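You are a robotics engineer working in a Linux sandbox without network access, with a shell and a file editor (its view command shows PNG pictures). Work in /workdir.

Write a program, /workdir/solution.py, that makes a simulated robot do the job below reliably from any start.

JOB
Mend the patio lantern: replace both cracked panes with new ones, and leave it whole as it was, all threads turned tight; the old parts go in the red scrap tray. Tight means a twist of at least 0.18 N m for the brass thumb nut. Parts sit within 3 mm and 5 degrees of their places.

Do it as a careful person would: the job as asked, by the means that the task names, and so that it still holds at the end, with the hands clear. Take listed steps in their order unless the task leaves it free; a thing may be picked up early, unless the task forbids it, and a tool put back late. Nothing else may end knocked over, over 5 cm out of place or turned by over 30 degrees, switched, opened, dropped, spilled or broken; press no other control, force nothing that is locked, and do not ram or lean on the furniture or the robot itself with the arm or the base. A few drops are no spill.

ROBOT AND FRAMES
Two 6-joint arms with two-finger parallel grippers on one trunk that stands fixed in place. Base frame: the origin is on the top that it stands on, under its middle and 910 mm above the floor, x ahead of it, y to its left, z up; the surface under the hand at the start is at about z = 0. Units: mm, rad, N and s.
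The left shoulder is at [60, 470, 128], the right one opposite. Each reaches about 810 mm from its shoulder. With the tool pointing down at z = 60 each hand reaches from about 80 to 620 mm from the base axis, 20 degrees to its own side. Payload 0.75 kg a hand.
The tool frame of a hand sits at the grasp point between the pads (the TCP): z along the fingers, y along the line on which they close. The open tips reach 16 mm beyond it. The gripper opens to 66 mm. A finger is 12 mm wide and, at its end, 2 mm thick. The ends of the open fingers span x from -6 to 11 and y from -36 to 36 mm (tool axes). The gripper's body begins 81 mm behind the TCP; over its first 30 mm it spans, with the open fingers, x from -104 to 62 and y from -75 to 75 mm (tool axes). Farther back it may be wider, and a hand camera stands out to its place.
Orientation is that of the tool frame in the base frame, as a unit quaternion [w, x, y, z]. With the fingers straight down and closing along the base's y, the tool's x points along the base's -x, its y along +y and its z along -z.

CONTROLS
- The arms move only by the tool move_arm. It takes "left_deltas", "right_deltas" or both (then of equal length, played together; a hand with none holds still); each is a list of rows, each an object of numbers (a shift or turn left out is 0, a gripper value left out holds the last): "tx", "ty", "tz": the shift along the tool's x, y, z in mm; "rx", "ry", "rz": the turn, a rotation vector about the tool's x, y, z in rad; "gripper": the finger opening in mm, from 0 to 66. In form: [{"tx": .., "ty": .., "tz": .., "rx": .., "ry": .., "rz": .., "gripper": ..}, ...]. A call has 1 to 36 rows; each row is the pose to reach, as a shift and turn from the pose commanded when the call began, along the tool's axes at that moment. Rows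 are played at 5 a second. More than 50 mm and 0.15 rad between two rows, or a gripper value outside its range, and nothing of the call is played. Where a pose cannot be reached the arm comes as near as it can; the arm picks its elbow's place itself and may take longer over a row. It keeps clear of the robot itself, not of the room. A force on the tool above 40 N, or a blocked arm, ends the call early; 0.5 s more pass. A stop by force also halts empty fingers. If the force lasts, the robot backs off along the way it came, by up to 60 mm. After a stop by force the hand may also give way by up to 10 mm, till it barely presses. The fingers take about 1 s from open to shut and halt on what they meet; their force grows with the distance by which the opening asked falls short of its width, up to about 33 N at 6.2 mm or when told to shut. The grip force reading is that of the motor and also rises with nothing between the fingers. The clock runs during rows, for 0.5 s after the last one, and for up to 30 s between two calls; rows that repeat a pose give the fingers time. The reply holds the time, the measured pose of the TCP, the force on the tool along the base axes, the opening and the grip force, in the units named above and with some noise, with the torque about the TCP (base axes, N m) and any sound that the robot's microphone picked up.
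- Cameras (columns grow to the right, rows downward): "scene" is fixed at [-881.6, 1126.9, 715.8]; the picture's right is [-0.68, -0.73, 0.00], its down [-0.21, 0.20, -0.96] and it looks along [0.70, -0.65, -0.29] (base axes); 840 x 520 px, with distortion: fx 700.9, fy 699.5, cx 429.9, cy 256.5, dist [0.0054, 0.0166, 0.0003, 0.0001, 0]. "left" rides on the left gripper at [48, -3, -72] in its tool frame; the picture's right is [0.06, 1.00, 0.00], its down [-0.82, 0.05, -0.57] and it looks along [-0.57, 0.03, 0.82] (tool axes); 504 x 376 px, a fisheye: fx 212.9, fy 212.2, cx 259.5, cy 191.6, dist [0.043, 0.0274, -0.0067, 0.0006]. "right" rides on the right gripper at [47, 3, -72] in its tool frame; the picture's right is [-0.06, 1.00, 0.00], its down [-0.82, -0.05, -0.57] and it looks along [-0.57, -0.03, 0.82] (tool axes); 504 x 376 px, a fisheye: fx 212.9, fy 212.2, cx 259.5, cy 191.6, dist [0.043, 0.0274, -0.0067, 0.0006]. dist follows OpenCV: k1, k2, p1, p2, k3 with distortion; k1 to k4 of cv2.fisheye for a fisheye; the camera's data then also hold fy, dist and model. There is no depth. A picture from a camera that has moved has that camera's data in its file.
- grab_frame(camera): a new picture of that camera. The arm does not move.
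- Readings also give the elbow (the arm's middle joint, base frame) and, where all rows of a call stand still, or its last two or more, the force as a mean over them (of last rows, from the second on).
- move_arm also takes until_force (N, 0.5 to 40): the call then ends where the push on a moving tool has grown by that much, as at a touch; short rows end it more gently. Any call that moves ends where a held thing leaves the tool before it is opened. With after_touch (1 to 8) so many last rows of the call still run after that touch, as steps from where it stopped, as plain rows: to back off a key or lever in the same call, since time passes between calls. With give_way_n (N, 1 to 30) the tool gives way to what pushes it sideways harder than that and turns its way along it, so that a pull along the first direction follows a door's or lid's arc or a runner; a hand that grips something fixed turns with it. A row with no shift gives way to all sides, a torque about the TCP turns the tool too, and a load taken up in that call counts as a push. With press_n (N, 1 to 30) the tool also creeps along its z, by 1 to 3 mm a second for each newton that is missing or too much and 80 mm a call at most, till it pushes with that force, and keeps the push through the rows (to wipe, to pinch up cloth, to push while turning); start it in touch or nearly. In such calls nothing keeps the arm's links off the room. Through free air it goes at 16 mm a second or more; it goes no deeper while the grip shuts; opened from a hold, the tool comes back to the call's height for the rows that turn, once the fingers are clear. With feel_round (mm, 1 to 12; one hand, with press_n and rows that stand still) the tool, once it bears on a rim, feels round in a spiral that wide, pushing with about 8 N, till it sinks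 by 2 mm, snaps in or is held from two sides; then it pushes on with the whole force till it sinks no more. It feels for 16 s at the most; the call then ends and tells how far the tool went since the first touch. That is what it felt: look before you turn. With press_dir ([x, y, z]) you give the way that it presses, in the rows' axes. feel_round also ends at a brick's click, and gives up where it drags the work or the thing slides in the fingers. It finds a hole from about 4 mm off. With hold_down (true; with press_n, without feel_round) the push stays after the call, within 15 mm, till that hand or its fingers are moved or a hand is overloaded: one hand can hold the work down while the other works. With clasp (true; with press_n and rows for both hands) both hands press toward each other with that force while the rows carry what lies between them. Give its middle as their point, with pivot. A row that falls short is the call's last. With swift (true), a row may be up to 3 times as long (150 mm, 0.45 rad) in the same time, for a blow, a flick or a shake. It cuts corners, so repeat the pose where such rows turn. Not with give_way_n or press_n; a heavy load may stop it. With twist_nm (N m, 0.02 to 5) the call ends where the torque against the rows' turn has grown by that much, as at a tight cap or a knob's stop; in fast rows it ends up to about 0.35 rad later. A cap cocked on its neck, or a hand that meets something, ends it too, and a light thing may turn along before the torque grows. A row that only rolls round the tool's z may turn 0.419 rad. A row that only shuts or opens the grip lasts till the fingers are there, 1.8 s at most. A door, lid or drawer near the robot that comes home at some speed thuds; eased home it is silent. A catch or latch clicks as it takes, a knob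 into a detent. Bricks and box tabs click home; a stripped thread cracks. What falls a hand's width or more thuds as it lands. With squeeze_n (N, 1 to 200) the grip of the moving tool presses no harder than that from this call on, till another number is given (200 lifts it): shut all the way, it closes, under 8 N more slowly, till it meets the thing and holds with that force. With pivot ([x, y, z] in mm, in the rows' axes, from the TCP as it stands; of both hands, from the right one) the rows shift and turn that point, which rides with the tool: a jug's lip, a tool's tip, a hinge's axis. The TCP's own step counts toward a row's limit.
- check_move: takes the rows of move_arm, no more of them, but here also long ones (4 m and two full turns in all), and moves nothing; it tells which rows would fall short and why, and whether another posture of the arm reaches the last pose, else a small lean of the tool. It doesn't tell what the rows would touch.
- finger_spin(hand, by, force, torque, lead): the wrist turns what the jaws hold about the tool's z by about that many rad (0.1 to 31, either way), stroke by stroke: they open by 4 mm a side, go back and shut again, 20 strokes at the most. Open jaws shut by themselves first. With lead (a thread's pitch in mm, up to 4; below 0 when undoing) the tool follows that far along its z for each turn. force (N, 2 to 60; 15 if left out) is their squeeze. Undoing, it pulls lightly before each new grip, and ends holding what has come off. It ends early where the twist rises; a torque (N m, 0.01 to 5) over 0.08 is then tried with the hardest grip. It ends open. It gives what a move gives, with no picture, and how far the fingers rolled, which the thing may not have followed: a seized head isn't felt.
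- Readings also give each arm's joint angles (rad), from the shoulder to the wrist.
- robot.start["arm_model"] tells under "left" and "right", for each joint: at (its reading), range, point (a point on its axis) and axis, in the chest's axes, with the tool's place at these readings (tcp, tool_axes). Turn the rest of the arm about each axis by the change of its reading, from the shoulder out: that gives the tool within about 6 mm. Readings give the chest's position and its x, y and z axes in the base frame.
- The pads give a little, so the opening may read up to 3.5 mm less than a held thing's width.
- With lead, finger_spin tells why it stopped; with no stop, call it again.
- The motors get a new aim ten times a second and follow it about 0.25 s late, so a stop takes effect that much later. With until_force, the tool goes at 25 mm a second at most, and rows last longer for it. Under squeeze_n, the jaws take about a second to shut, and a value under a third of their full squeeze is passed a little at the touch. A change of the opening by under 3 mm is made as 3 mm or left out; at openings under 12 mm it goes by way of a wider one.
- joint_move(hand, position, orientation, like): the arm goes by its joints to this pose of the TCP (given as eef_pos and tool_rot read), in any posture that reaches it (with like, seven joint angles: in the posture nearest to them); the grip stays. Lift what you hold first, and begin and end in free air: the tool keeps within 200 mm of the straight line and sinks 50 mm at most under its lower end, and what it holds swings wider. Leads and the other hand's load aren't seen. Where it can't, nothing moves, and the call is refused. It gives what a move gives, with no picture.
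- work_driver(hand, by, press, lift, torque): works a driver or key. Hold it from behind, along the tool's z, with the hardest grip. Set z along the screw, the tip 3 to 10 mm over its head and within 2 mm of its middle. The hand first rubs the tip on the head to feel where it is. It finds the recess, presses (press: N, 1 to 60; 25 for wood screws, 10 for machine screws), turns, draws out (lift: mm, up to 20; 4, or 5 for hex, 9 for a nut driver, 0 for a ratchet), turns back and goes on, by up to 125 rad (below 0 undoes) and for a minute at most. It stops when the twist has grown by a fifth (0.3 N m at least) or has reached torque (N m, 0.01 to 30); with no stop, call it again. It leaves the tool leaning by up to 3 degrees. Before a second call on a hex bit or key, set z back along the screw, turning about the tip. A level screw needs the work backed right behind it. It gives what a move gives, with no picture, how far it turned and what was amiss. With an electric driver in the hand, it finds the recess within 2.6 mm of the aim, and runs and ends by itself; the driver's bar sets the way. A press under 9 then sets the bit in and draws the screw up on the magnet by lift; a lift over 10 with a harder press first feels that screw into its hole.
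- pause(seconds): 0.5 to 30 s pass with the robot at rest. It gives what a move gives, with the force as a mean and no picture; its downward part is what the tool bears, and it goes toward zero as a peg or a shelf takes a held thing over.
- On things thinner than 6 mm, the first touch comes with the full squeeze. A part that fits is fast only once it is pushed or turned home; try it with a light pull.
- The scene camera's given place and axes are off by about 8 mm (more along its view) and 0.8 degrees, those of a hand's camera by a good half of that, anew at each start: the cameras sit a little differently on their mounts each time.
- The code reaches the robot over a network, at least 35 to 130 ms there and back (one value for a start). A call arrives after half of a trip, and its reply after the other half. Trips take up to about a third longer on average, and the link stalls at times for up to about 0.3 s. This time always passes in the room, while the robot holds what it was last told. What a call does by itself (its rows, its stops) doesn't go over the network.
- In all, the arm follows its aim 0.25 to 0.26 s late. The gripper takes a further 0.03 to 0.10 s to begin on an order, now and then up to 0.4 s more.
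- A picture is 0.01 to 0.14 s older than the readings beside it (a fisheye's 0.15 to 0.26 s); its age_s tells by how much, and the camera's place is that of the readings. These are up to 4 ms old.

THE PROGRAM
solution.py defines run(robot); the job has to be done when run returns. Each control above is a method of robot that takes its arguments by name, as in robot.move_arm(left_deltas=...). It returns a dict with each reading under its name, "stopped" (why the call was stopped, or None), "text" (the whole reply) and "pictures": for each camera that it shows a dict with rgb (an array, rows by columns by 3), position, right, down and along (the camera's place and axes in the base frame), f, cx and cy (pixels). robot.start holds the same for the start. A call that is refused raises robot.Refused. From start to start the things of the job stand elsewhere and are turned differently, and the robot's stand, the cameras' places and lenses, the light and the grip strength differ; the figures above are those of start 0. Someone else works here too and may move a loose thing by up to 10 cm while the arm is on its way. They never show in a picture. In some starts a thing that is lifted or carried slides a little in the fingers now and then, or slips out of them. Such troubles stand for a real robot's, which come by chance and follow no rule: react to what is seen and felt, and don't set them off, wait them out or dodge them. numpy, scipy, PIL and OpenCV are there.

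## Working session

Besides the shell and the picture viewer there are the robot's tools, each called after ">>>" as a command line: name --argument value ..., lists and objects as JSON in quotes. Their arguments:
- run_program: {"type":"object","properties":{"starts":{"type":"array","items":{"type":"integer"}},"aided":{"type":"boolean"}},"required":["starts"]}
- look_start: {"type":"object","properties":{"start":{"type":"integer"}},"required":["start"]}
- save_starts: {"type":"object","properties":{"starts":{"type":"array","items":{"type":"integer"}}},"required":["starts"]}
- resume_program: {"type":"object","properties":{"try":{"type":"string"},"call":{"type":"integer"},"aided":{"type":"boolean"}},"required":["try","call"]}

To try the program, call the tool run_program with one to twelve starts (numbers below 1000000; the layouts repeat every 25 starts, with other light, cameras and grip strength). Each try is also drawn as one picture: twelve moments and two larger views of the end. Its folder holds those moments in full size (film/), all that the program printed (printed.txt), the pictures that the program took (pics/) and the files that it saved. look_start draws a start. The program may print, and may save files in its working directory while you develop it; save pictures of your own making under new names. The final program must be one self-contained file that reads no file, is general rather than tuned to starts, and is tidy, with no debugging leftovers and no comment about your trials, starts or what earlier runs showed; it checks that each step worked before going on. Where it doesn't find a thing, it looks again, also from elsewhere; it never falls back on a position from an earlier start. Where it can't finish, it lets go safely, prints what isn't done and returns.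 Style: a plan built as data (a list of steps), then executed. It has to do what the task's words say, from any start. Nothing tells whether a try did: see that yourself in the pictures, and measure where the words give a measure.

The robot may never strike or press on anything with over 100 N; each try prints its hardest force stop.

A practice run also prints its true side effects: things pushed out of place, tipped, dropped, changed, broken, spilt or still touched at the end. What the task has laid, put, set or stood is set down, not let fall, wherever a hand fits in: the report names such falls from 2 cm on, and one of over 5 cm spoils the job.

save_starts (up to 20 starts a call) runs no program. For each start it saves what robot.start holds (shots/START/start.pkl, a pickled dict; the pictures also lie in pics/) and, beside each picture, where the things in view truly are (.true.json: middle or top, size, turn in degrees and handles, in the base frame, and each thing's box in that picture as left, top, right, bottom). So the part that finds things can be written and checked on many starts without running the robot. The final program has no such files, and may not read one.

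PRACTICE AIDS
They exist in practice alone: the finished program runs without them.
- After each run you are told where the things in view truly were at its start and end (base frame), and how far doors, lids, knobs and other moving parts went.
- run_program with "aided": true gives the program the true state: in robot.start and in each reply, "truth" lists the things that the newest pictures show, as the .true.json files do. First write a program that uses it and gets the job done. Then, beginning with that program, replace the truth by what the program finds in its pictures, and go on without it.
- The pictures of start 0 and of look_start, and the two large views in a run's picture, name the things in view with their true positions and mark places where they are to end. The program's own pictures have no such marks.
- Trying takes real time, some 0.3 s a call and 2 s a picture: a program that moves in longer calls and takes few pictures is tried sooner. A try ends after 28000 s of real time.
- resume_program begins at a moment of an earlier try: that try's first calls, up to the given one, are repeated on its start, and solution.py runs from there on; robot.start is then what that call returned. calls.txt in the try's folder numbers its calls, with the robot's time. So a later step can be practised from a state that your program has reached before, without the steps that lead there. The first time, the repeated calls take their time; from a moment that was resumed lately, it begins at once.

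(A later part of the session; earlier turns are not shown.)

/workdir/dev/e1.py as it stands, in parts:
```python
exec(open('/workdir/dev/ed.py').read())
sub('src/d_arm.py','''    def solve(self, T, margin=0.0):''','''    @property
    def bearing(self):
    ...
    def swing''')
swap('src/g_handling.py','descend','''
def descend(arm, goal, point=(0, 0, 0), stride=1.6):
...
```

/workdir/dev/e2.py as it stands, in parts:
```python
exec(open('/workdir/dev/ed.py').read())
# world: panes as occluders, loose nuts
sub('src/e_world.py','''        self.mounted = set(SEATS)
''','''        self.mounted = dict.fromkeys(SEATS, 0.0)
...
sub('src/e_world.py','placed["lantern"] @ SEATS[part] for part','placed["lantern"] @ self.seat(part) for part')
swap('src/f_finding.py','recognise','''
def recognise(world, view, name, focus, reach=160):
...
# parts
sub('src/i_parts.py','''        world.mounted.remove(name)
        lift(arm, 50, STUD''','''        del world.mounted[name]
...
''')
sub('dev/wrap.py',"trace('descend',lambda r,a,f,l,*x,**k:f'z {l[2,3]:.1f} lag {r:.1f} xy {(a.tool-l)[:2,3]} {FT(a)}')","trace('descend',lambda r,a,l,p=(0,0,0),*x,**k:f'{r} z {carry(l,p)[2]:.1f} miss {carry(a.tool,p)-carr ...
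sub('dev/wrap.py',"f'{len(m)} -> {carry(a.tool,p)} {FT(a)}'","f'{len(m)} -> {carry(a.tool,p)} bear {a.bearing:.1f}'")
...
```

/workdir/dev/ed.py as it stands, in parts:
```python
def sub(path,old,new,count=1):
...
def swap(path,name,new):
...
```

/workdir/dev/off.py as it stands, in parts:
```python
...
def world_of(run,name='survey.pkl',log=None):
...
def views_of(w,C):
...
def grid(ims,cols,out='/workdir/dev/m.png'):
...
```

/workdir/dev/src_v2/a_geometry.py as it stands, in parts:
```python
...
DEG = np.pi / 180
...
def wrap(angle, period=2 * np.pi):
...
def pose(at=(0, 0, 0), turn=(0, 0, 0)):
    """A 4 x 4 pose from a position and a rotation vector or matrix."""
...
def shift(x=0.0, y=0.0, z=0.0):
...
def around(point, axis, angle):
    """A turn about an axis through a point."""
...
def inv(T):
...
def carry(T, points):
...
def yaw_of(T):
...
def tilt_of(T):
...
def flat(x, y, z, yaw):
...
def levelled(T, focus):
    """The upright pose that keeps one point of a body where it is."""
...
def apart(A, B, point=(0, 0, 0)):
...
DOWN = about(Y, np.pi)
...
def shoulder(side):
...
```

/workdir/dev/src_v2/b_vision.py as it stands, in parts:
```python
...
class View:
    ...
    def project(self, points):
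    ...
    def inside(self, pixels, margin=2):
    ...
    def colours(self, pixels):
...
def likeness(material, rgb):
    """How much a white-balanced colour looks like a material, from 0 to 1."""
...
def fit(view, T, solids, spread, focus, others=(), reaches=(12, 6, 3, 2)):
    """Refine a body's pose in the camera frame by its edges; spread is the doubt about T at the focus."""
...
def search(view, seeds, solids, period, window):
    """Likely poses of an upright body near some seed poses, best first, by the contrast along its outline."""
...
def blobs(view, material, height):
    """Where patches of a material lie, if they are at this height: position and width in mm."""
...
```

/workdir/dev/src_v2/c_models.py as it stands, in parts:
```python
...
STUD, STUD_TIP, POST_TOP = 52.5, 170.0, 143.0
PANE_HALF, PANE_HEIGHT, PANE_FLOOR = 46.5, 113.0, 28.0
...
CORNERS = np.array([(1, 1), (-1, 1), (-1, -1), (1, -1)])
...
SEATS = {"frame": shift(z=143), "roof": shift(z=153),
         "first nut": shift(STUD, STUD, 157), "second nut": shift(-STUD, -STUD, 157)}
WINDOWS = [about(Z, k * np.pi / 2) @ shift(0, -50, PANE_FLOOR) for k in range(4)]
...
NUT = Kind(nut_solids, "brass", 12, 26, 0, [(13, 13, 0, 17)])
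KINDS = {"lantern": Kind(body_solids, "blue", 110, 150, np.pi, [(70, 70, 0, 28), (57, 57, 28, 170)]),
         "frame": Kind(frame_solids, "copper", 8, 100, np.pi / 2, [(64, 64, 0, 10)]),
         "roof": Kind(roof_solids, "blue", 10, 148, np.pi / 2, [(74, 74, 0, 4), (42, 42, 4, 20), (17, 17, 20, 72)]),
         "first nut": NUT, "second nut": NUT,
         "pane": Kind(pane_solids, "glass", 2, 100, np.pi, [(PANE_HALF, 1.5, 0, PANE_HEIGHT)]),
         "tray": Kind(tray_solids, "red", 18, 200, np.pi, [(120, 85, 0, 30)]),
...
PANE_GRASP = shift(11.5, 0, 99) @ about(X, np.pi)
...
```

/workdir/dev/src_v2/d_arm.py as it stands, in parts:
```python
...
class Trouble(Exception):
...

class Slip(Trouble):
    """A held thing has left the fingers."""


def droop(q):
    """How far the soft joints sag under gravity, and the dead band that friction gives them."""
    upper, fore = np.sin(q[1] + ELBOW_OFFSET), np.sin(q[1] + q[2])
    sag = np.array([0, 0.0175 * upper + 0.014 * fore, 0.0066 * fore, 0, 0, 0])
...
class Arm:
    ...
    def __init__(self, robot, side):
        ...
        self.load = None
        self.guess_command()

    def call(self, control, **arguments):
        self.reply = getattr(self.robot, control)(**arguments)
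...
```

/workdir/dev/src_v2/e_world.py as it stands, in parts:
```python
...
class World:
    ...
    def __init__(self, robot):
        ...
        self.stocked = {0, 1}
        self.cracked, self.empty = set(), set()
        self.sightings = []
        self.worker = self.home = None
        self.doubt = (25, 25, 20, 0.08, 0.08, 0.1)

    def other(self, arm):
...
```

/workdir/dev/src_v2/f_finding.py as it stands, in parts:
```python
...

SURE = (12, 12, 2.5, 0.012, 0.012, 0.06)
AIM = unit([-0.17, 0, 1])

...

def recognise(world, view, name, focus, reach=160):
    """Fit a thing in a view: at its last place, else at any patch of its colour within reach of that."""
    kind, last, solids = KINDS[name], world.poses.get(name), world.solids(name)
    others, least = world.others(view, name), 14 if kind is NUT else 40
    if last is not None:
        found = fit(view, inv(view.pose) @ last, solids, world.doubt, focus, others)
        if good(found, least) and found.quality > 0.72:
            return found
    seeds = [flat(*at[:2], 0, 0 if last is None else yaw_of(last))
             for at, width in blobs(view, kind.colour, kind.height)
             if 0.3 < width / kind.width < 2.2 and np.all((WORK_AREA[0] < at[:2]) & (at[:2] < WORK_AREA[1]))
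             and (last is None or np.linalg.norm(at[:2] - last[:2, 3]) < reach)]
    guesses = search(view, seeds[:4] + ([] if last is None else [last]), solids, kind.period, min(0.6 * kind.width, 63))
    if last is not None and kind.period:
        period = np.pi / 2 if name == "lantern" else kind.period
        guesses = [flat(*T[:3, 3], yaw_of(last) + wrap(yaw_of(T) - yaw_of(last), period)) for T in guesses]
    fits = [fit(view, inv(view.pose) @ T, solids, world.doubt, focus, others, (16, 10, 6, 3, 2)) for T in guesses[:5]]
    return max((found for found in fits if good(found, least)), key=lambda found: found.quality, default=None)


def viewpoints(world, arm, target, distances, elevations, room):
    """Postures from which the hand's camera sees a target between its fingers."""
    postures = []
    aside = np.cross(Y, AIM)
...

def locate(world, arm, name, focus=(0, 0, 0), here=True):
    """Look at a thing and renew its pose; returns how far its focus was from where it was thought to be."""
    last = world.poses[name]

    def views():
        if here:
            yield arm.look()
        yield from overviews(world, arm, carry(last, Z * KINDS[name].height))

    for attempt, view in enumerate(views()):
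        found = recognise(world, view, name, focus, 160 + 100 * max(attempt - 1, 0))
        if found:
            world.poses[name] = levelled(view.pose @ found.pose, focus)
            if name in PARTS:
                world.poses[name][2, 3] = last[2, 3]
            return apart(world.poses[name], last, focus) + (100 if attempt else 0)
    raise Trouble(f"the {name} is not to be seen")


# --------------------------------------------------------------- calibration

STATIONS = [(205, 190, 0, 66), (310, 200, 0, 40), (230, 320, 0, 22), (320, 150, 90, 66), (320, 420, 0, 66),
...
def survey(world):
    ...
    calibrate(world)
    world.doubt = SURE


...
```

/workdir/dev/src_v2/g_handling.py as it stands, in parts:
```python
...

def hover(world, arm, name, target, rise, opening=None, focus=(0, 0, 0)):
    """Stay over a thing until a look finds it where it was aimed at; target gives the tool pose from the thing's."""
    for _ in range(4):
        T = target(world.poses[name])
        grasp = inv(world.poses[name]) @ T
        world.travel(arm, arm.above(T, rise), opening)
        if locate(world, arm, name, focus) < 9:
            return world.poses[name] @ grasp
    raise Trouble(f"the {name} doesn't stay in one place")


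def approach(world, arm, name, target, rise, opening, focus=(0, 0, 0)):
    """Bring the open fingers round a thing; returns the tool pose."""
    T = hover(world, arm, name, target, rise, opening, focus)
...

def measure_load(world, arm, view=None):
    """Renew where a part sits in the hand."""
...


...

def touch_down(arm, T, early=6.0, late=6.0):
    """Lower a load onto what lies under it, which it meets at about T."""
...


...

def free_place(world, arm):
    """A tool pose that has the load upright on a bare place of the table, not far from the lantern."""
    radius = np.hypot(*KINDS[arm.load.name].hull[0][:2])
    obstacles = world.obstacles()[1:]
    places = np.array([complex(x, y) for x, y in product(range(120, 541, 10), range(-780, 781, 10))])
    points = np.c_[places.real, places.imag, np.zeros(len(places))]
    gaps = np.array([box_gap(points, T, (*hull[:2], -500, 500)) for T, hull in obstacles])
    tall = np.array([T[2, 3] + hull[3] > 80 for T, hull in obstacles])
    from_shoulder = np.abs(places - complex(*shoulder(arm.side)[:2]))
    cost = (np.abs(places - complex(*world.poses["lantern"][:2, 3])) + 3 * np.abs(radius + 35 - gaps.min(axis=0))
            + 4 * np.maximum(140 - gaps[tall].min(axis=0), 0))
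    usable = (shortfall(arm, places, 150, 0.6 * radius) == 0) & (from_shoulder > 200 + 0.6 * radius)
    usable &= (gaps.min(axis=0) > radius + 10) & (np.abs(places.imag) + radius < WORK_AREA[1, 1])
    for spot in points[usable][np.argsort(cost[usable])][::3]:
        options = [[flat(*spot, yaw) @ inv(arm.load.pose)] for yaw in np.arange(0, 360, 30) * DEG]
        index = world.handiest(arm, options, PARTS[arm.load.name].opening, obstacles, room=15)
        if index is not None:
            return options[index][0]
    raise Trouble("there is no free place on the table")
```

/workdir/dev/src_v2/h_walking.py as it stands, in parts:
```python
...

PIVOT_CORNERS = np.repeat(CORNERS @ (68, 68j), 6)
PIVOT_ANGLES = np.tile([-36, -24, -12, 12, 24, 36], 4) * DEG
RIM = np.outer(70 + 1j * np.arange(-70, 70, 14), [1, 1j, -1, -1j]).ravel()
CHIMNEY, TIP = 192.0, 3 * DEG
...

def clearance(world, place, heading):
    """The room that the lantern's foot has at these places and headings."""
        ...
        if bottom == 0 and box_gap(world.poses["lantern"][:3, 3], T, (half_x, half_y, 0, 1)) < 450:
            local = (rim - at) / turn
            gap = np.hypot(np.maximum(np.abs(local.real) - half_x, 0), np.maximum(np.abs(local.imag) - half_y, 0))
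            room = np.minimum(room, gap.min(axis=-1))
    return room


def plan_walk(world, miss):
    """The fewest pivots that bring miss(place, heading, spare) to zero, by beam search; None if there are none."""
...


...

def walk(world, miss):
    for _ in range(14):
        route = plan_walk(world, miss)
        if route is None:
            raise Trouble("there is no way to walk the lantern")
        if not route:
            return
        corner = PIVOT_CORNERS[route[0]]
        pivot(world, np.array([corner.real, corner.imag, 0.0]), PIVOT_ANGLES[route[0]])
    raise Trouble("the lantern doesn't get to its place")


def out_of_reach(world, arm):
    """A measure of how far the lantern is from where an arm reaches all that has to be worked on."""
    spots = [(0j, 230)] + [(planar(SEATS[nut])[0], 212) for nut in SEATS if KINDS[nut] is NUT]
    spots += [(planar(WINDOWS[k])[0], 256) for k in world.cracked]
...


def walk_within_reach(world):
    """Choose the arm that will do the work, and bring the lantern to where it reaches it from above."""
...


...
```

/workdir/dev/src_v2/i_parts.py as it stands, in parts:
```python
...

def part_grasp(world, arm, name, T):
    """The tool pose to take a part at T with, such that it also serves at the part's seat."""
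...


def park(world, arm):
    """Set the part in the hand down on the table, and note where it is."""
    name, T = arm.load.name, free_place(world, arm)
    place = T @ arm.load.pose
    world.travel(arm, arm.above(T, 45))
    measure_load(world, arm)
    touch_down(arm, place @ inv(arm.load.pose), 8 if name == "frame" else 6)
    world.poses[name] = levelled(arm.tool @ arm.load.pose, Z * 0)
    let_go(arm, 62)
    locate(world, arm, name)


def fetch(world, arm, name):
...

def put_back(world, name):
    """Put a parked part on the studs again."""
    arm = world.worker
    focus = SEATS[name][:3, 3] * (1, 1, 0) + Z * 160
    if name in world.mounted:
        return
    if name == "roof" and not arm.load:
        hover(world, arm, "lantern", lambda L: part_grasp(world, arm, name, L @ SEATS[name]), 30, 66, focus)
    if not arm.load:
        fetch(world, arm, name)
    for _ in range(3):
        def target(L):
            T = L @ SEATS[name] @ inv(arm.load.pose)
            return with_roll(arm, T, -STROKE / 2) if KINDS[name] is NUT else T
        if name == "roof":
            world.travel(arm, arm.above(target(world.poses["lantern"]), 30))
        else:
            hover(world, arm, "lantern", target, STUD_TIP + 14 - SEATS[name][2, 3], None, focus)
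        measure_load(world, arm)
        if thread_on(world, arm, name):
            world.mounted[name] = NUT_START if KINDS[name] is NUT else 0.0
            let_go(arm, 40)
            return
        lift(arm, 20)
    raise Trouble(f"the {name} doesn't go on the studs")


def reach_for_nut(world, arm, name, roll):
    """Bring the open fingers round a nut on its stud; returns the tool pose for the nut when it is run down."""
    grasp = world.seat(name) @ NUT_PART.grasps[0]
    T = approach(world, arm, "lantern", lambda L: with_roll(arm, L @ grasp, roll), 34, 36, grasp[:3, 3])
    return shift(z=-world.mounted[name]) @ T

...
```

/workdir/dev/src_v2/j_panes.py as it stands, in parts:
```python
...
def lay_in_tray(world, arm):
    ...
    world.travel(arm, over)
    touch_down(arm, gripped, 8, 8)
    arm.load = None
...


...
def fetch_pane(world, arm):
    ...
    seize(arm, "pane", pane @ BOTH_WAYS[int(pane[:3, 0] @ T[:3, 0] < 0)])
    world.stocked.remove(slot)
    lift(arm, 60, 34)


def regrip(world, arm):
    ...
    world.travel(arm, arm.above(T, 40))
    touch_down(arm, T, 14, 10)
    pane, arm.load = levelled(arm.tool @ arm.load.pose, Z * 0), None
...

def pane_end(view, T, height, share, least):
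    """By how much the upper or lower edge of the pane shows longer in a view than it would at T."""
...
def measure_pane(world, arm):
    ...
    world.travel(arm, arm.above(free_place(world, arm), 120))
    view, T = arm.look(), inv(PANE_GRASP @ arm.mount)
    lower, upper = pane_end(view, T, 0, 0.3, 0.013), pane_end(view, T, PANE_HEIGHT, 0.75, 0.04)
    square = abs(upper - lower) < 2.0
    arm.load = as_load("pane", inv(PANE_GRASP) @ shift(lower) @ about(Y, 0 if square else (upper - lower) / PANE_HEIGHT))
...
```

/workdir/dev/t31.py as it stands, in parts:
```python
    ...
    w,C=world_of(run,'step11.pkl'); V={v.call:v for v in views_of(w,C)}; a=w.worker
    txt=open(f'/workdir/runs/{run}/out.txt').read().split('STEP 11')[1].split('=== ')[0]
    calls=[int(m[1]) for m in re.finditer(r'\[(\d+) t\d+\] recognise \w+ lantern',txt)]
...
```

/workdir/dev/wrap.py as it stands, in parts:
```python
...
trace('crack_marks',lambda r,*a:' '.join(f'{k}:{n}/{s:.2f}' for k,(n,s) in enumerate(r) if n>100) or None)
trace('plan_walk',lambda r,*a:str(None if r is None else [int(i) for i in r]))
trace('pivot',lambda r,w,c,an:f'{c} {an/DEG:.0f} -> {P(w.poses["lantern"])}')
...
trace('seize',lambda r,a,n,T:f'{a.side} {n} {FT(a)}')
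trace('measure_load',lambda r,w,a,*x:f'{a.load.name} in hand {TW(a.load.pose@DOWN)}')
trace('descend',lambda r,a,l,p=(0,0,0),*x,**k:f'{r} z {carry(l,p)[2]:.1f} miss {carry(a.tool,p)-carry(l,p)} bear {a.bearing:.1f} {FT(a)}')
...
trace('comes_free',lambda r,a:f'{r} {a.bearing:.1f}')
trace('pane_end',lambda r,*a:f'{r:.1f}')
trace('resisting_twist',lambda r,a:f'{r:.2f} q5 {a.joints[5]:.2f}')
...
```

View /workdir/dev/m.png

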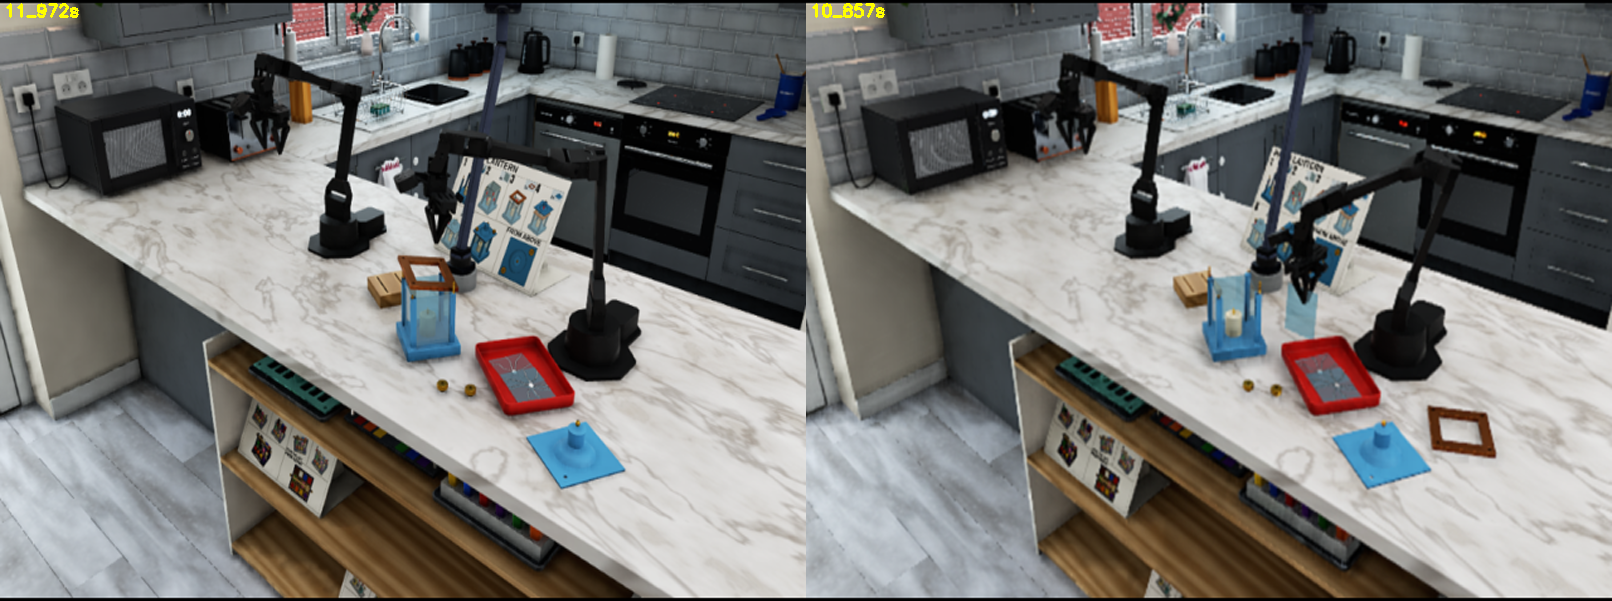

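```bash
cd /workdir; cat > dev/e30.py <<'E'
exec(open('/workdir/dev/ed.py').read())
# ---- slips
sub('src/d_arm.py','''class Slip(Trouble):
    """A held thing has left the fingers."""
''','''class Slip(Trouble):
    """A held thing has left the fingers; it was last at this pose."""

    def __init__(self, name, T):
        super().__init__(f"the {name} has slipped out of the fingers")
        self.name, self.pose = name, T
''')
sub('src/d_arm.py','''            self.guess_command()
            raise Slip(f"the {self.load.name} has slipped out of the fingers")
''','''            load, self.load = self.load, None
            self.guess_command()
            raise Slip(load.name, self.tool @ load.pose)
''')
sub('src/e_world.py','''        self.cracked, self.empty = set(), set()
''','''        self.cracked, self.empty, self.fallen = set(), set(), set()
''')
sub('src/e_world.py','''        self.doubt = (25, 25, 20, 0.08, 0.08, 0.1)
''','''        self.surveyed = False
''')
# ---- finding
sub('src/f_finding.py','''SURE = (12, 12, 2.5, 0.012, 0.012, 0.06)
''','''SURE, UNSURE, FALLEN = (12, 12, 2.5, 0.012, 0.012, 0.06), (25, 25, 20, 0.08, 0.08, 0.1), (25, 25, 20, 0.2, 0.2, 0.2)
''')
swap('src/f_finding.py','recognise','''
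def recognise(world, view, name, focus, reach=160):
    """Fit a thing in a view: at its last place, else at any patch of its colour within reach of that."""
    kind, last, solids = KINDS[name], world.poses.get(name), world.solids(name)
    others, least = world.others(view, name), 14 if kind is NUT else 40
    doubt = FALLEN if name in world.fallen else SURE if world.surveyed else UNSURE
    if last is not None:
        found = fit(view, inv(view.pose) @ last, solids, doubt, focus, others)
        if good(found, least) and found.quality > 0.72:
            return found
    seeds = [flat(*at[:2], level, 0 if last is None else yaw_of(last))
             for level in ({0, last[2, 3]} if name in world.fallen else {0})
             for at, width in blobs(view, kind.colour, level + kind.height)
             if 0.3 < width / kind.width < 2.2 and np.all((WORK_AREA[0] < at[:2]) & (at[:2] < WORK_AREA[1]))
             and (last is None or np.linalg.norm(at[:2] - last[:2, 3]) < reach)]
    seeds = seeds[:6] + ([] if last is None else [last])
    guesses = search(view, seeds, solids, kind.period, min(0.6 * kind.width, 63))
    if last is not None and kind.period:
        period = np.pi / 2 if name == "lantern" else kind.period
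        guesses = [flat(*T[:3, 3], yaw_of(last) + wrap(yaw_of(T) - yaw_of(last), period)) for T in guesses]
    fits = [fit(view, inv(view.pose) @ T, solids, doubt, focus, others, (16, 10, 6, 3, 2)) for T in guesses[:6]]
    return max((found for found in fits if good(found, least)), key=lambda found: found.quality, default=None)
''')
swap('src/f_finding.py','locate','''
def locate(world, arm, name, focus=(0, 0, 0), here=True):
    """Look at a thing and renew its pose; returns how far its focus was from where it was thought to be."""
    last = world.poses[name]

    def views():
        if here:
            yield arm.look()
        yield from overviews(world, arm, carry(last, Z * KINDS[name].height))

    for attempt, view in enumerate(views()):
        found = recognise(world, view, name, focus, 160 + 100 * max(attempt - 1, 0))
        if found:
            T = view.pose @ found.pose
            if name not in world.fallen:
                T = levelled(T, focus)
                T[2, 3] = last[2, 3] if name in PARTS else T[2, 3]
            world.poses[name] = T
            return apart(T, last, focus)
    raise Trouble(f"the {name} is not to be seen")
''')
sub('src/f_finding.py','    world.doubt = SURE\n','    world.surveyed = True\n')
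# ---- handling
swap('src/g_handling.py','hover','''
def hover(world, arm, name, target, rise, opening=None, focus=(0, 0, 0)):
    """Stay over a thing until a look finds it where it was aimed at; target gives the tool pose from the thing's."""
    for attempt in range(5):
        T = target(world.poses[name])
        grasp, over = inv(world.poses[name]) @ T, arm.above(T, rise)
        world.travel(arm, over, opening)
        if locate(world, arm, name, focus) < 9 and (attempt or apart(arm.tool, over) < 20):
            if apart(arm.tool, over) > 20:
                world.travel(arm, over, opening)
            return world.poses[name] @ grasp
    raise Trouble(f"the {name} doesn't stay in one place")
''')
swap('src/g_handling.py','measure_load','''
def measure_load(world, arm):
    """Renew where a part sits in the hand, in which it may have slid; False if it can't be made out."""
    view, load, fits = arm.look(), arm.load, []
    focus = inv(load.pose)[:3, 3] * (1, 1, 0.5)
    for x, z in product((0, 6, -6, 12, -12), (0, 6)):
        fits.append(fit(view, inv(arm.mount) @ shift(x, 0, z) @ load.pose, world.solids(load.name),
                        (3, 3, 3, 0.04, 0.04, 0.04), focus, reaches=(16, 10, 6, 3, 2)))
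        if fits[-1].quality > 0.85:
            break
    found = max(fits, key=lambda found: found.quality)
    if good(found, 14):
        arm.load = as_load(load.name, arm.mount @ found.pose)
    return good(found, 14)
''')
swap('src/g_handling.py','free_place','''
def free_place(world, arm):
    """A tool pose that has the load upright on a bare place of the table, with room to take it up again."""
    radius = np.hypot(*KINDS[arm.load.name].hull[0][:2])
    obstacles = world.obstacles()[1:]
    places = np.array([complex(x, y) for x, y in product(range(120, 541, 10), range(-780, 781, 10))])
    points = np.c_[places.real, places.imag, np.zeros(len(places))]
    gaps = np.array([box_gap(points, T, (*hull[:2], -500, 500)) for T, hull in obstacles])
    tall = np.array([T[2, 3] + hull[3] > 80 for T, hull in obstacles])
    from_shoulder = np.abs(places - complex(*shoulder(arm.side)[:2]))
    cost = (0.5 * np.abs(places - complex(*world.poses["lantern"][:2, 3])) + shortfall(arm, places, 50, 100)
            + 2 * np.maximum(radius + 50 - gaps.min(axis=0), 0) + 2 * np.maximum(190 - gaps[tall].min(axis=0), 0))
    usable = (shortfall(arm, places, 150, 0.6 * radius) == 0) & (from_shoulder > 200 + 0.6 * radius)
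    usable &= (gaps.min(axis=0) > radius + 10) & (np.abs(places.imag) + radius < WORK_AREA[1, 1])
    turns = [flat(0, 0, 0, yaw * DEG) for yaw in range(0, 360, 30)]
    for spot in points[usable][np.argsort(cost[usable])][::3]:
        options = [[pose(spot) @ turn @ inv(arm.load.pose)] for turn in turns]
        index = world.handiest(arm, options, PARTS[arm.load.name].opening, obstacles, room=15)
        if index is not None:
            return options[index][0]
    raise Trouble("there is no free place on the table")
''')
# ---- walking
sub('src/h_walking.py','''PIVOT_CORNERS = np.repeat(CORNERS @ (68, 68j), 6)
PIVOT_ANGLES = np.tile([-36, -24, -12, 12, 24, 36], 4) * DEG
''','''PIVOTS = np.array([(*68 * corner, angle * DEG) for corner, angle in product(CORNERS, (-36, -24, -12, 12, 24, 36))])
''')
swap('src/h_walking.py','plan_walk','''
def plan_walk(world, miss, menus=(PIVOTS,) * 9, spare=9.0):
    """The fewest pivots (x, y, angle), one from each menu, that bring the miss to zero; None if there are none."""
    place, heading = (np.array([value]) for value in planar(world.poses["lantern"]))
    if miss(place, heading, 0.0)[0] == 0:
        return []
    least_room = min(5 + spare, clearance(world, place, heading)[0] - 2)
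    routes, cost = np.zeros((1, 0, 3)), np.zeros(1)
    for menu in menus:
        corners, turns = menu[:, :2] @ [[1], [1j]], np.exp(1j * np.outer(menu[:, 2], [0, 1 / 3, 2 / 3, 1]))
        places = place[:, None, None] + heading[:, None, None] * corners * (1 - turns)
        headings = heading[:, None, None] * turns
        room = clearance(world, places[..., 1:], headings[..., 1:]).min(axis=-1)
        lean = np.min([shortfall(arm, places, CHIMNEY).max(axis=-1) for arm in world.arms], axis=0)
        costs = cost[:, None] + lean / 60 + 0.5 * np.abs(menu[:, 2]) + np.maximum(30 - room, 0) / 20
        parent, choice = np.nonzero((room > least_room) & (lean < 89 - spare))
        place, heading, cost = places[parent, choice, -1], headings[parent, choice, -1], costs[parent, choice]
        routes, misses = np.concatenate([routes[parent], menu[choice, None]], axis=1), miss(place, heading, spare)
        if np.any(misses == 0):
            return list(routes[np.argmin(np.where(misses == 0, cost + miss(place, heading, 16.0) / 5, np.inf))])
        if len(cost) > 500:
            order = np.argsort(misses + 10 * cost)
            cells = np.round(np.c_[place.real / 10, place.imag / 10, np.angle(heading) / 0.2][order])
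            keep = order[np.sort(np.unique(cells, axis=0, return_index=True)[1])[:500]]
            place, heading, cost, routes = place[keep], heading[keep], cost[keep], routes[keep]
    return None
''')
swap('src/h_walking.py','walk','''
def walk(world, miss):
    """Pivot the lantern until miss(place, heading, spare) is zero, adjusting the route after each look."""
    route = []
    for _ in range(16):
        menus = [np.array([(x, y, np.clip(angle + change * DEG, -0.72, 0.72)) for change in range(-6, 7, 3)])
                 for x, y, angle in route[1:]]
        route = plan_walk(world, miss, menus, 3.0) or plan_walk(world, miss)
        if route is None:
            raise Trouble("there is no way to walk the lantern")
        if not route:
            return
        pivot(world, route[0] * (1, 1, 0), route[0][2])
    raise Trouble("the lantern doesn't get to its place")
''')
swap('src/h_walking.py','out_of_reach','''
def out_of_place(world, arm, picks):
    """A measure of how far the lantern is from where an arm can work on it and take the new panes beside it."""
    spots = [(0j, 230)] + [(planar(SEATS[nut])[0], 212) for nut in SEATS if KINDS[nut] is NUT]
    spots += [(planar(WINDOWS[k])[0], 256) for k in world.cracked]
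    balls = np.vstack([arm_balls(arm, arm.need(T), 24) for T in picks])
    balls = balls[balls[:, 2] - balls[:, 3] < STUD_TIP + 10]

    def miss(place, heading, spare):
        room = (outside((balls[:, :2] @ (1, 1j) - place[:, None]) / heading[:, None], 57, 57) - balls[:, 3]).min(axis=1)
        return np.max([shortfall(arm, place + heading * spot, height, spare) for spot, height in spots]
                      + [9 + spare - room], axis=0)
    return miss
''')
sub('src/h_walking.py','''def clearance(''','''def outside(points, half_x, half_y):
    return np.hypot(np.maximum(np.abs(points.real) - half_x, 0), np.maximum(np.abs(points.imag) - half_y, 0))


def clearance(''')
sub('src/h_walking.py','''            local = (rim - at) / turn
            gap = np.hypot(np.maximum(np.abs(local.real) - half_x, 0), np.maximum(np.abs(local.imag) - half_y, 0))
            room = np.minimum(room, gap.min(axis=-1))
''','''            room = np.minimum(room, outside((rim - at) / turn, half_x, half_y).min(axis=-1))
''')
swap('src/h_walking.py','walk_within_reach','''
def choose_worker(world):
    """The arm for which the lantern has to be walked least, and the measure of where it has to stand."""
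    choices = []
    for arm, skip in product(world.arms, (tuple(SEATS), ("lantern", *SEATS))):
        picks = [block_grasp(world, arm, world.poses["block"], k, skip) for k in world.stocked]
        if all(T is not None for T in picks):
            miss = out_of_place(world, arm, picks)
            route = plan_walk(world, miss)
            if route is not None:
                choices.append((len(route) + max(lean_of([T]) for T in picks) / (10 * DEG), arm, miss))
    if not choices:
        raise Trouble("neither arm can reach both the lantern and the new panes")
    return min(choices, key=lambda choice: choice[0])[1:]


def walk_within_reach(world):
    """Bring the lantern to where one arm reaches all of it from above."""
    for arm in world.arms:
        world.rest(arm)
    world.worker, miss = choose_worker(world)
    walk(world, miss)
    world.rest(world.other(world.worker))
''')
# ---- parts
swap('src/i_parts.py','part_grasp','''
def serves_at_seat(world, arm, name, grasp):
    """Whether a part held like this can be put on the lantern."""
    if lean_of([grasp]) > 8 * DEG:
        return False
    seat = seat_of(world, name) @ grasp
    return KINDS[name] is NUT or all(arm.reaches(shift(z=rise) @ seat) for rise in (0, 28))


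def part_grasp(world, arm, name, T):
    """The tool pose to take a part at T with: one that also serves at the part's seat, or else a leaning one."""
    grasps = [G @ around((3, 0, 8), Y, lean * DEG) for lean in (0, 15, -15, 30, -30, 45, -45) for G in PARTS[name].grasps]
    on_lantern = T[2, 3] > 100
    obstacles = world.obstacles((name, "lantern", *SEATS) if on_lantern else (name,))[1:]
    costs = [5 * lean_of([G]) + 2 * (not serves_at_seat(world, arm, name, G)) for G in grasps]
    options = [[T @ G, shift(z=28) @ T @ G] for G in grasps]
    index = world.handiest(arm, options, PARTS[name].opening, obstacles, lambda poses: costs[options.index(poses)]
                           + 0.004 * np.linalg.norm((seat_of(world, name) @ inv(T) @ poses[0])[:3, 3] - shoulder(arm.side)))
    if index is None:
        raise Trouble(f"there is no grasp for the {name}")
    return options[index][0]
''')
E
python3 dev/e30.py; grep -n "handiest" src/*.py | cut -c1-170
```

```text
src/e_world.py:102:    def handiest(self, arm, options, opening, obstacles, cost=lambda poses: 0.0, room=4.0):
src/f_finding.py:58:    """Views of a target from above, beginning with the handiest one and then from well apart."""
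src/g_handling.py:151:        index = world.handiest(arm, options, PARTS[arm.load.name].opening, obstacles, room=15)
src/h_walking.py:65:        index = world.handiest(arm, [[S @ G for S in stances] for G in CHIMNEY_GRASPS], 60,
src/i_parts.py:27:    index = world.handiest(arm, options, PARTS[name].opening, obstacles, lambda poses: costs[options.index(poses)]
src/j_panes.py:18:    index = world.handiest(arm, options, 24, world.obstacles(("lantern",)))
src/j_panes.py:29:    index = world.handiest(arm, [[T, shift(z=36) @ T] for T in grasps], 24, obstacles, lambda poses: 20 * lean_of(poses))
src/j_panes.py:51:    first = world.handiest(giver, [[P @ inv(giver.load.pose)] for P in panes], 3, [TABLE])
src/j_panes.py:56:    second = world.handiest(taker, [[P @ PANE_GRASP @ shift(z=-70)] for P in flipped], 44, [TABLE])
src/j_panes.py:82:    """The handiest way for an arm to lay a pane in the tray, or None."""
src/j_panes.py:97:    index = world.handiest(arm, options, 66, world.obstacles(("tray",))[1:] + rims, lambda poses: -3 * lean_of(poses))
```

```bash
cd /workdir; cat > dev/e31.py <<'E'
exec(open('/workdir/dev/ed.py').read())
swap('src/e_world.py','handiest','''
    def handiest(self, arm, options, opening, obstacles, costs=None, room=4.0):
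        """Of several series of tool poses, the index of the most convenient one that the arm can go through."""
        ranked = []
        for index, poses in enumerate(options):
            postures = [arm.solve(T, 0.008) for T in poses]
            if all(q is not None for q in postures) and np.ptp(postures, axis=0).max() < 2.5:
                way, wrist = np.linalg.norm(postures[0] - arm.joints), np.abs(postures[0][3:] - (0, 1.5, 0)).max()
                ranked.append((0.1 * way + 0.3 * wrist + (costs[index] if costs else 0), index, postures))
        return next((index for _, index, postures in sorted(ranked)
                     if self.gaps(arm, postures, opening, obstacles).min() > room), None)
''')
swap('src/g_handling.py','lean_of','''
def lean_of(T):
    return tilt_of(T @ DOWN)
''')
sub('src/h_walking.py','''        index = world.handiest(arm, [[S @ G for S in stances] for G in CHIMNEY_GRASPS], 60,
                               world.obstacles(("lantern", "roof")), lambda poses: 8 * lean_of(poses))
''','''        index = world.handiest(arm, [[S @ G for S in stances] for G in CHIMNEY_GRASPS], 60,
                               world.obstacles(("lantern", "roof")), [8 * lean_of(G) for G in CHIMNEY_GRASPS])
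''')
sub('src/h_walking.py','max(lean_of([T]) for T in picks)','max(map(lean_of, picks))')
sub('src/j_panes.py','''24, obstacles, lambda poses: 20 * lean_of(poses))''','''24, obstacles,
                           [20 * lean_of(T) for T in grasps])''')
sub('src/j_panes.py','''[1:] + rims, lambda poses: -3 * lean_of(poses))''','''[1:] + rims,
                           [-3 * lean_of(poses[0]) for poses in options])''')
swap('src/i_parts.py','serves_at_seat','''
def serves_at_seat(world, arm, name, grasp):
    """Whether a part held like this can be put on the lantern."""
    poses = [shift(z=rise) @ seat_of(world, name) @ grasp for rise in (0, 30)]
    return lean_of(grasp) < 8 * DEG and (KINDS[name] is NUT or world.handiest(arm, [poses], 40, FIXTURES) is not None)
''')
swap('src/i_parts.py','part_grasp','''
def part_grasp(world, arm, name, T):
    """The tool pose to take a part at T with; if possible an upright one that also serves at the part's seat."""
    grasps = [G @ around((3, 0, 8), Y, lean * DEG) for lean, G in product(range(-45, 46, 15), PARTS[name].grasps)]
    on_lantern = T[2, 3] > 100
    obstacles = world.obstacles((name, "lantern", *SEATS) if on_lantern else (name,))[1:]
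    costs = [5 * lean_of(G) + 2 * (not serves_at_seat(world, arm, name, G))
             + 0.01 * apart(seat_of(world, name) @ G, pose(shoulder(arm.side))) for G in grasps]
    index = world.handiest(arm, [[T @ G, shift(z=28) @ T @ G] for G in grasps], PARTS[name].opening, obstacles, costs)
    if index is None:
        raise Trouble(f"there is no grasp for the {name}")
    return T @ grasps[index]
''')
swap('src/i_parts.py','park','''
def park(world, arm):
    """Set the part in the hand down on the table, and note where it is."""
    name, T = arm.load.name, free_place(world, arm)
    place = T @ arm.load.pose
    world.travel(arm, arm.above(T, 45))
    measure_load(world, arm)
    touch_down(arm, place @ inv(arm.load.pose))
    world.poses[name] = flat(*(arm.tool @ arm.load.pose)[:2, 3], 1.0, yaw_of(place))
    let_go(arm, 62)
    locate(world, arm, name)
''')
swap('src/i_parts.py','fetch','''
def take_up(world, arm, name):
    """Take a loose part from where it lies."""
    approach(world, arm, name, lambda T: part_grasp(world, arm, name, T), 62, PARTS[name].opening)
    seize(arm, name, world.poses[name])
    del world.poses[name]
    world.fallen.discard(name)
    lift(arm, 50, 25)


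def fetch(world, arm, name):
    """Take a parked part in a grasp that serves at its seat, setting it down elsewhere first if need be."""
    for _ in range(3):
        take_up(world, arm, name)
        if serves_at_seat(world, arm, name, inv(arm.load.pose)):
            return
        park(world, arm)
    raise Trouble(f"the {name} can't be taken as it has to be held")


def note_fall(world, name, T):
    """A part has slipped from the fingers at T: it is to be looked for below, on the lantern or on the table."""
    over_lantern = np.abs(carry(inv(world.poses["lantern"]), T[:3, 3])[:2]).max() < 80
    world.poses[name] = flat(*T[:2, 3], SEATS[name][2, 3] + 8 if over_lantern else 0, yaw_of(T))
    world.fallen.add(name)


def gather_fallen(world):
    """Find each part that has fallen, and park it properly."""
    for name in list(world.fallen):
        locate(world, world.worker, name, here=False)
        take_up(world, world.worker, name)
        park(world, world.worker)
''')
swap('src/i_parts.py','put_back','''
def put_back(world, name):
    """Put a parked part on the studs again. Roof and frame hide the lantern, so it is looked at before."""
    arm, is_nut = world.worker, KINDS[name] is NUT
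    focus = SEATS[name][:3, 3] * (1, 1, 0) + Z * 160
    rise = STUD_TIP + 14 - SEATS[name][2, 3]

    def target(L):
        T = L @ SEATS[name] @ inv(arm.load.pose)
        return with_roll(arm, T, -STROKE / 2) if is_nut else T

    if name in world.mounted:
        return
    if arm.load:
        park(world, arm)
    if not is_nut:
        hover(world, arm, "lantern", lambda L: part_grasp(world, arm, name, L @ SEATS[name]), rise, 66, focus)
    fetch(world, arm, name)
    for _ in range(2):
        if is_nut:
            hover(world, arm, "lantern", target, rise, None, focus)
        else:
            world.travel(arm, arm.above(target(world.poses["lantern"]), rise))
        if not measure_load(world, arm):
            raise Trouble(f"the {name} is not to be made out in the hand")
        if thread_on(world, arm, name):
            world.mounted[name] = NUT_START if is_nut else 0.0
            let_go(arm, 40)
            return
        lift(arm, 20)
    raise Trouble(f"the {name} doesn't go on the studs")
''')
sub('src/g_handling.py','def touch_down(arm, T, early=6.0, late=6.0):','def touch_down(arm, T, early=14.0, late=10.0):')
sub('src/j_panes.py','touch_down(arm, gripped, 8, 8)','touch_down(arm, gripped, 18)')
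sub('src/j_panes.py','touch_down(arm, T, 14, 10)','touch_down(arm, T)')
swap('src/j_panes.py','pane_end','''
def pane_tint(view, T, height, along):
    """How much bluer than the table beside it a view is along a level line of the pane at T."""
    points = np.array([[(x, y, height) for x in along] for y in (-0.7, 0, 0.7, -16, 16)])
    r, g, b = np.moveaxis(view.colours(view.project(carry(T, points))), -1, 0)
    tint = ((g + b) / 2 - r) / (r + g + b + 0.08)
    return tint[:3].mean(axis=0) - np.median(tint[3:, len(along) // 2:])


def pane_ends(view, T):
    """By how much the lower and the upper edge of the pane show longer in a view than they would at T."""
    along = np.arange(28, 66, 0.25)
    tint = pane_tint(view, T, 0, along)
    lower = along[np.argmax(np.r_[tint[:-1], 0] < max(0.3 * np.median(tint[:12]), 0.013))]
    along = np.arange(34, 54, 0.25)
    upper = along[np.argmin(ndimage.gaussian_filter1d(pane_tint(view, T, PANE_HEIGHT, along), 3, order=1))]
    return lower - PANE_HALF, upper - PANE_HALF
''')
sub('src/j_panes.py','''    view, T = arm.look(), inv(PANE_GRASP @ arm.mount)
    lower, upper = pane_end(view, T, 0, 0.3, 0.013), pane_end(view, T, PANE_HEIGHT, 0.75, 0.04)
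''','''    lower, upper = pane_ends(arm.look(), inv(PANE_GRASP @ arm.mount))
''')
sub('src/j_panes.py','''    world.stocked.remove(slot)
    lift(arm, 60, 34)
''','''    lift(arm, 60, 34)
    world.stocked.remove(slot)
''')
sub('dev/wrap.py',"trace('pane_end',lambda r,*a:f'{r:.1f}')","trace('pane_ends',lambda r,*a:f'{r[0]:.1f} {r[1]:.1f}')")
sub('dev/wrap.py',"str(None if r is None else [int(i) for i in r])","str(None if r is None else [(int(np.sign(i[0])),int(np.sign(i[1])),round(i[2]/DEG)) for i in r])")
sub('dev/wrap.py',"f'{a.load.name} in hand","f'{r} {a.load.name} in hand")
E
python3 dev/e31.py; cat > dev/t32.py <<'E'
exec(open('/workdir/dev/off.py').read())
import re
for d in sorted(glob.glob('/workdir/runs/02[56]_*')):
    run=d.split('/')[-1]
    calls=[int(m[1]) for l in open(f'{d}/out.txt') for m in [re.match(r'\[(\d+) t\d+\] measure_pane',l)] if m]
    if not calls: continue
    w,C=world_of(run,'step9.pkl'); V={v.call:v for v in views_of(w,C)}; a=w.worker
    print(run,[(c,*map(float,pane_ends(V[c],inv(a.mount)@inv(PANE_GRASP)))) for c in calls])
E
python3 dev/t32.py
```

```text
025_start1 [(402, 0.5, 0.75), (449, 0.5, 0.25), (495, 0.75, 0.5)]
025_start4 [(364, -0.25, -0.5), (411, 1.25, 1.25), (458, 0.75, 0.5), (495, -1.0, 0.25), (535, 2.5, 3.25), (573, 3.5, 4.5)]
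025_start5 [(496, 1.0, 1.25), (532, -6.0, -6.0), (563, -6.75, -6.5), (593, -13.75, -10.25)]
026_start15 [(428, -0.75, -0.5)]
026_start18 [(365, 1.0, 0.75), (422, -0.25, 0.25)]
026_start3 [(336, 4.5, 0.25), (357, -0.5, 0.25), (441, -0.25, 0.25)]
026_start4 [(384, 0.5, 0.75), (404, 3.0, 4.25), (422, -10.0, -4.0), (450, -1.25, 0.25), (472, -0.25, 1.0), (491, 7.0, -11.75), (508, -9.5, -6.25), (530, 2.25, 4.0), (549, -5.5, -2.25), (574, -2.25, -0.75), (597, -3.25, -1.75), (625, -4.0, -2.5)]
026_start5 [(574, -2.0, -0.75), (625, 1.5, 0.5)]
026_start7 [(380, 1.0, 1.0), (444, 0.0, 0.5)]
026_start8 [(381, -0.5, -0.5), (439, -0.5, 0.25)]
```

```bash
cd /workdir; cat > dev/t34.py <<'E'
exec(open('/workdir/dev/off.py').read())
import re
ims=[]
for s in (3,4,5,7,8,15,18):
    run=f'026_start{s}'; w,C=world_of(run,'step9.pkl'); V={v.call:v for v in views_of(w,C)}
    txt=open(f'/workdir/runs/{run}/out.txt').read()
    calls=[int(m[1]) for m in re.finditer(r'\[(\d+) t\d+\] recognise \w+ tray',txt.split('STEP 7')[1])]
    c9=int(re.search(r'STEP 9 call (\d+)',txt)[1]); T=w.poses['tray']
    pts=carry(T,[[(x,y,6) for x in np.arange(-110,111,2)] for y in np.arange(-75,76,2)])
    def seen(v):
        px=v.project(carry(inv(v.pose),pts)); c=v.colours(px)
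        return (v.inside(px)&(likeness('black',c)<0.5)),c
    later=[c for c in V if c>c9]; best=max(later,key=lambda c:seen(V[c])[0].mean()-0.001*np.linalg.norm(V[c].pose[:2,3]-T[:2,3]))
    out=[]
    for c in calls[:2]+[best]:
        ok,col=seen(V[c]); r,g,b=np.moveaxis(col,-1,0); st=-np.log(np.clip((r-(g+b)/2)/(r+0.05),0.05,1))
        out.append((round(ok.mean(),2),round(float(st[ok].mean()),3),round(float(((g+b)/2/(r+0.05))[ok].mean()),3)))
        im=cv2.resize(np.clip(col[...,::-1]*190,0,255).astype(np.uint8),None,fx=2,fy=2); cv2.putText(im,f'{s} {c}',(2,12),0,0.45,(0,255,255),1); ims.append(im)
    print(s,out)
grid(ims,6)
E
python3 dev/t34.py
```

```text
3 [(np.float64(0.99), 0.256, 0.176), (np.float64(1.0), 0.766, 0.367), (np.float64(0.46), 1.191, 0.505)]
4 [(np.float64(1.0), 0.253, 0.17), (np.float64(1.0), 0.679, 0.345), (np.float64(1.0), 1.416, 0.575)]
5 [(np.float64(1.0), 0.235, 0.157), (np.float64(1.0), 0.729, 0.356), (np.float64(1.0), 1.178, 0.49)]
7 [(np.float64(1.0), 0.257, 0.173), (np.float64(1.0), 0.771, 0.364), (np.float64(1.0), 1.675, 0.74)]
8 [(np.float64(0.98), 0.241, 0.164), (np.float64(1.0), 0.724, 0.355), (np.float64(0.78), 1.602, 0.638)]
15 [(np.float64(1.0), 0.244, 0.163), (np.float64(1.0), 0.693, 0.345), (np.float64(0.23), 1.525, 0.595)]
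18 [(np.float64(1.0), 0.257, 0.175), (np.float64(0.99), 0.823, 0.38), (np.float64(1.0), 1.197, 0.498)]
```

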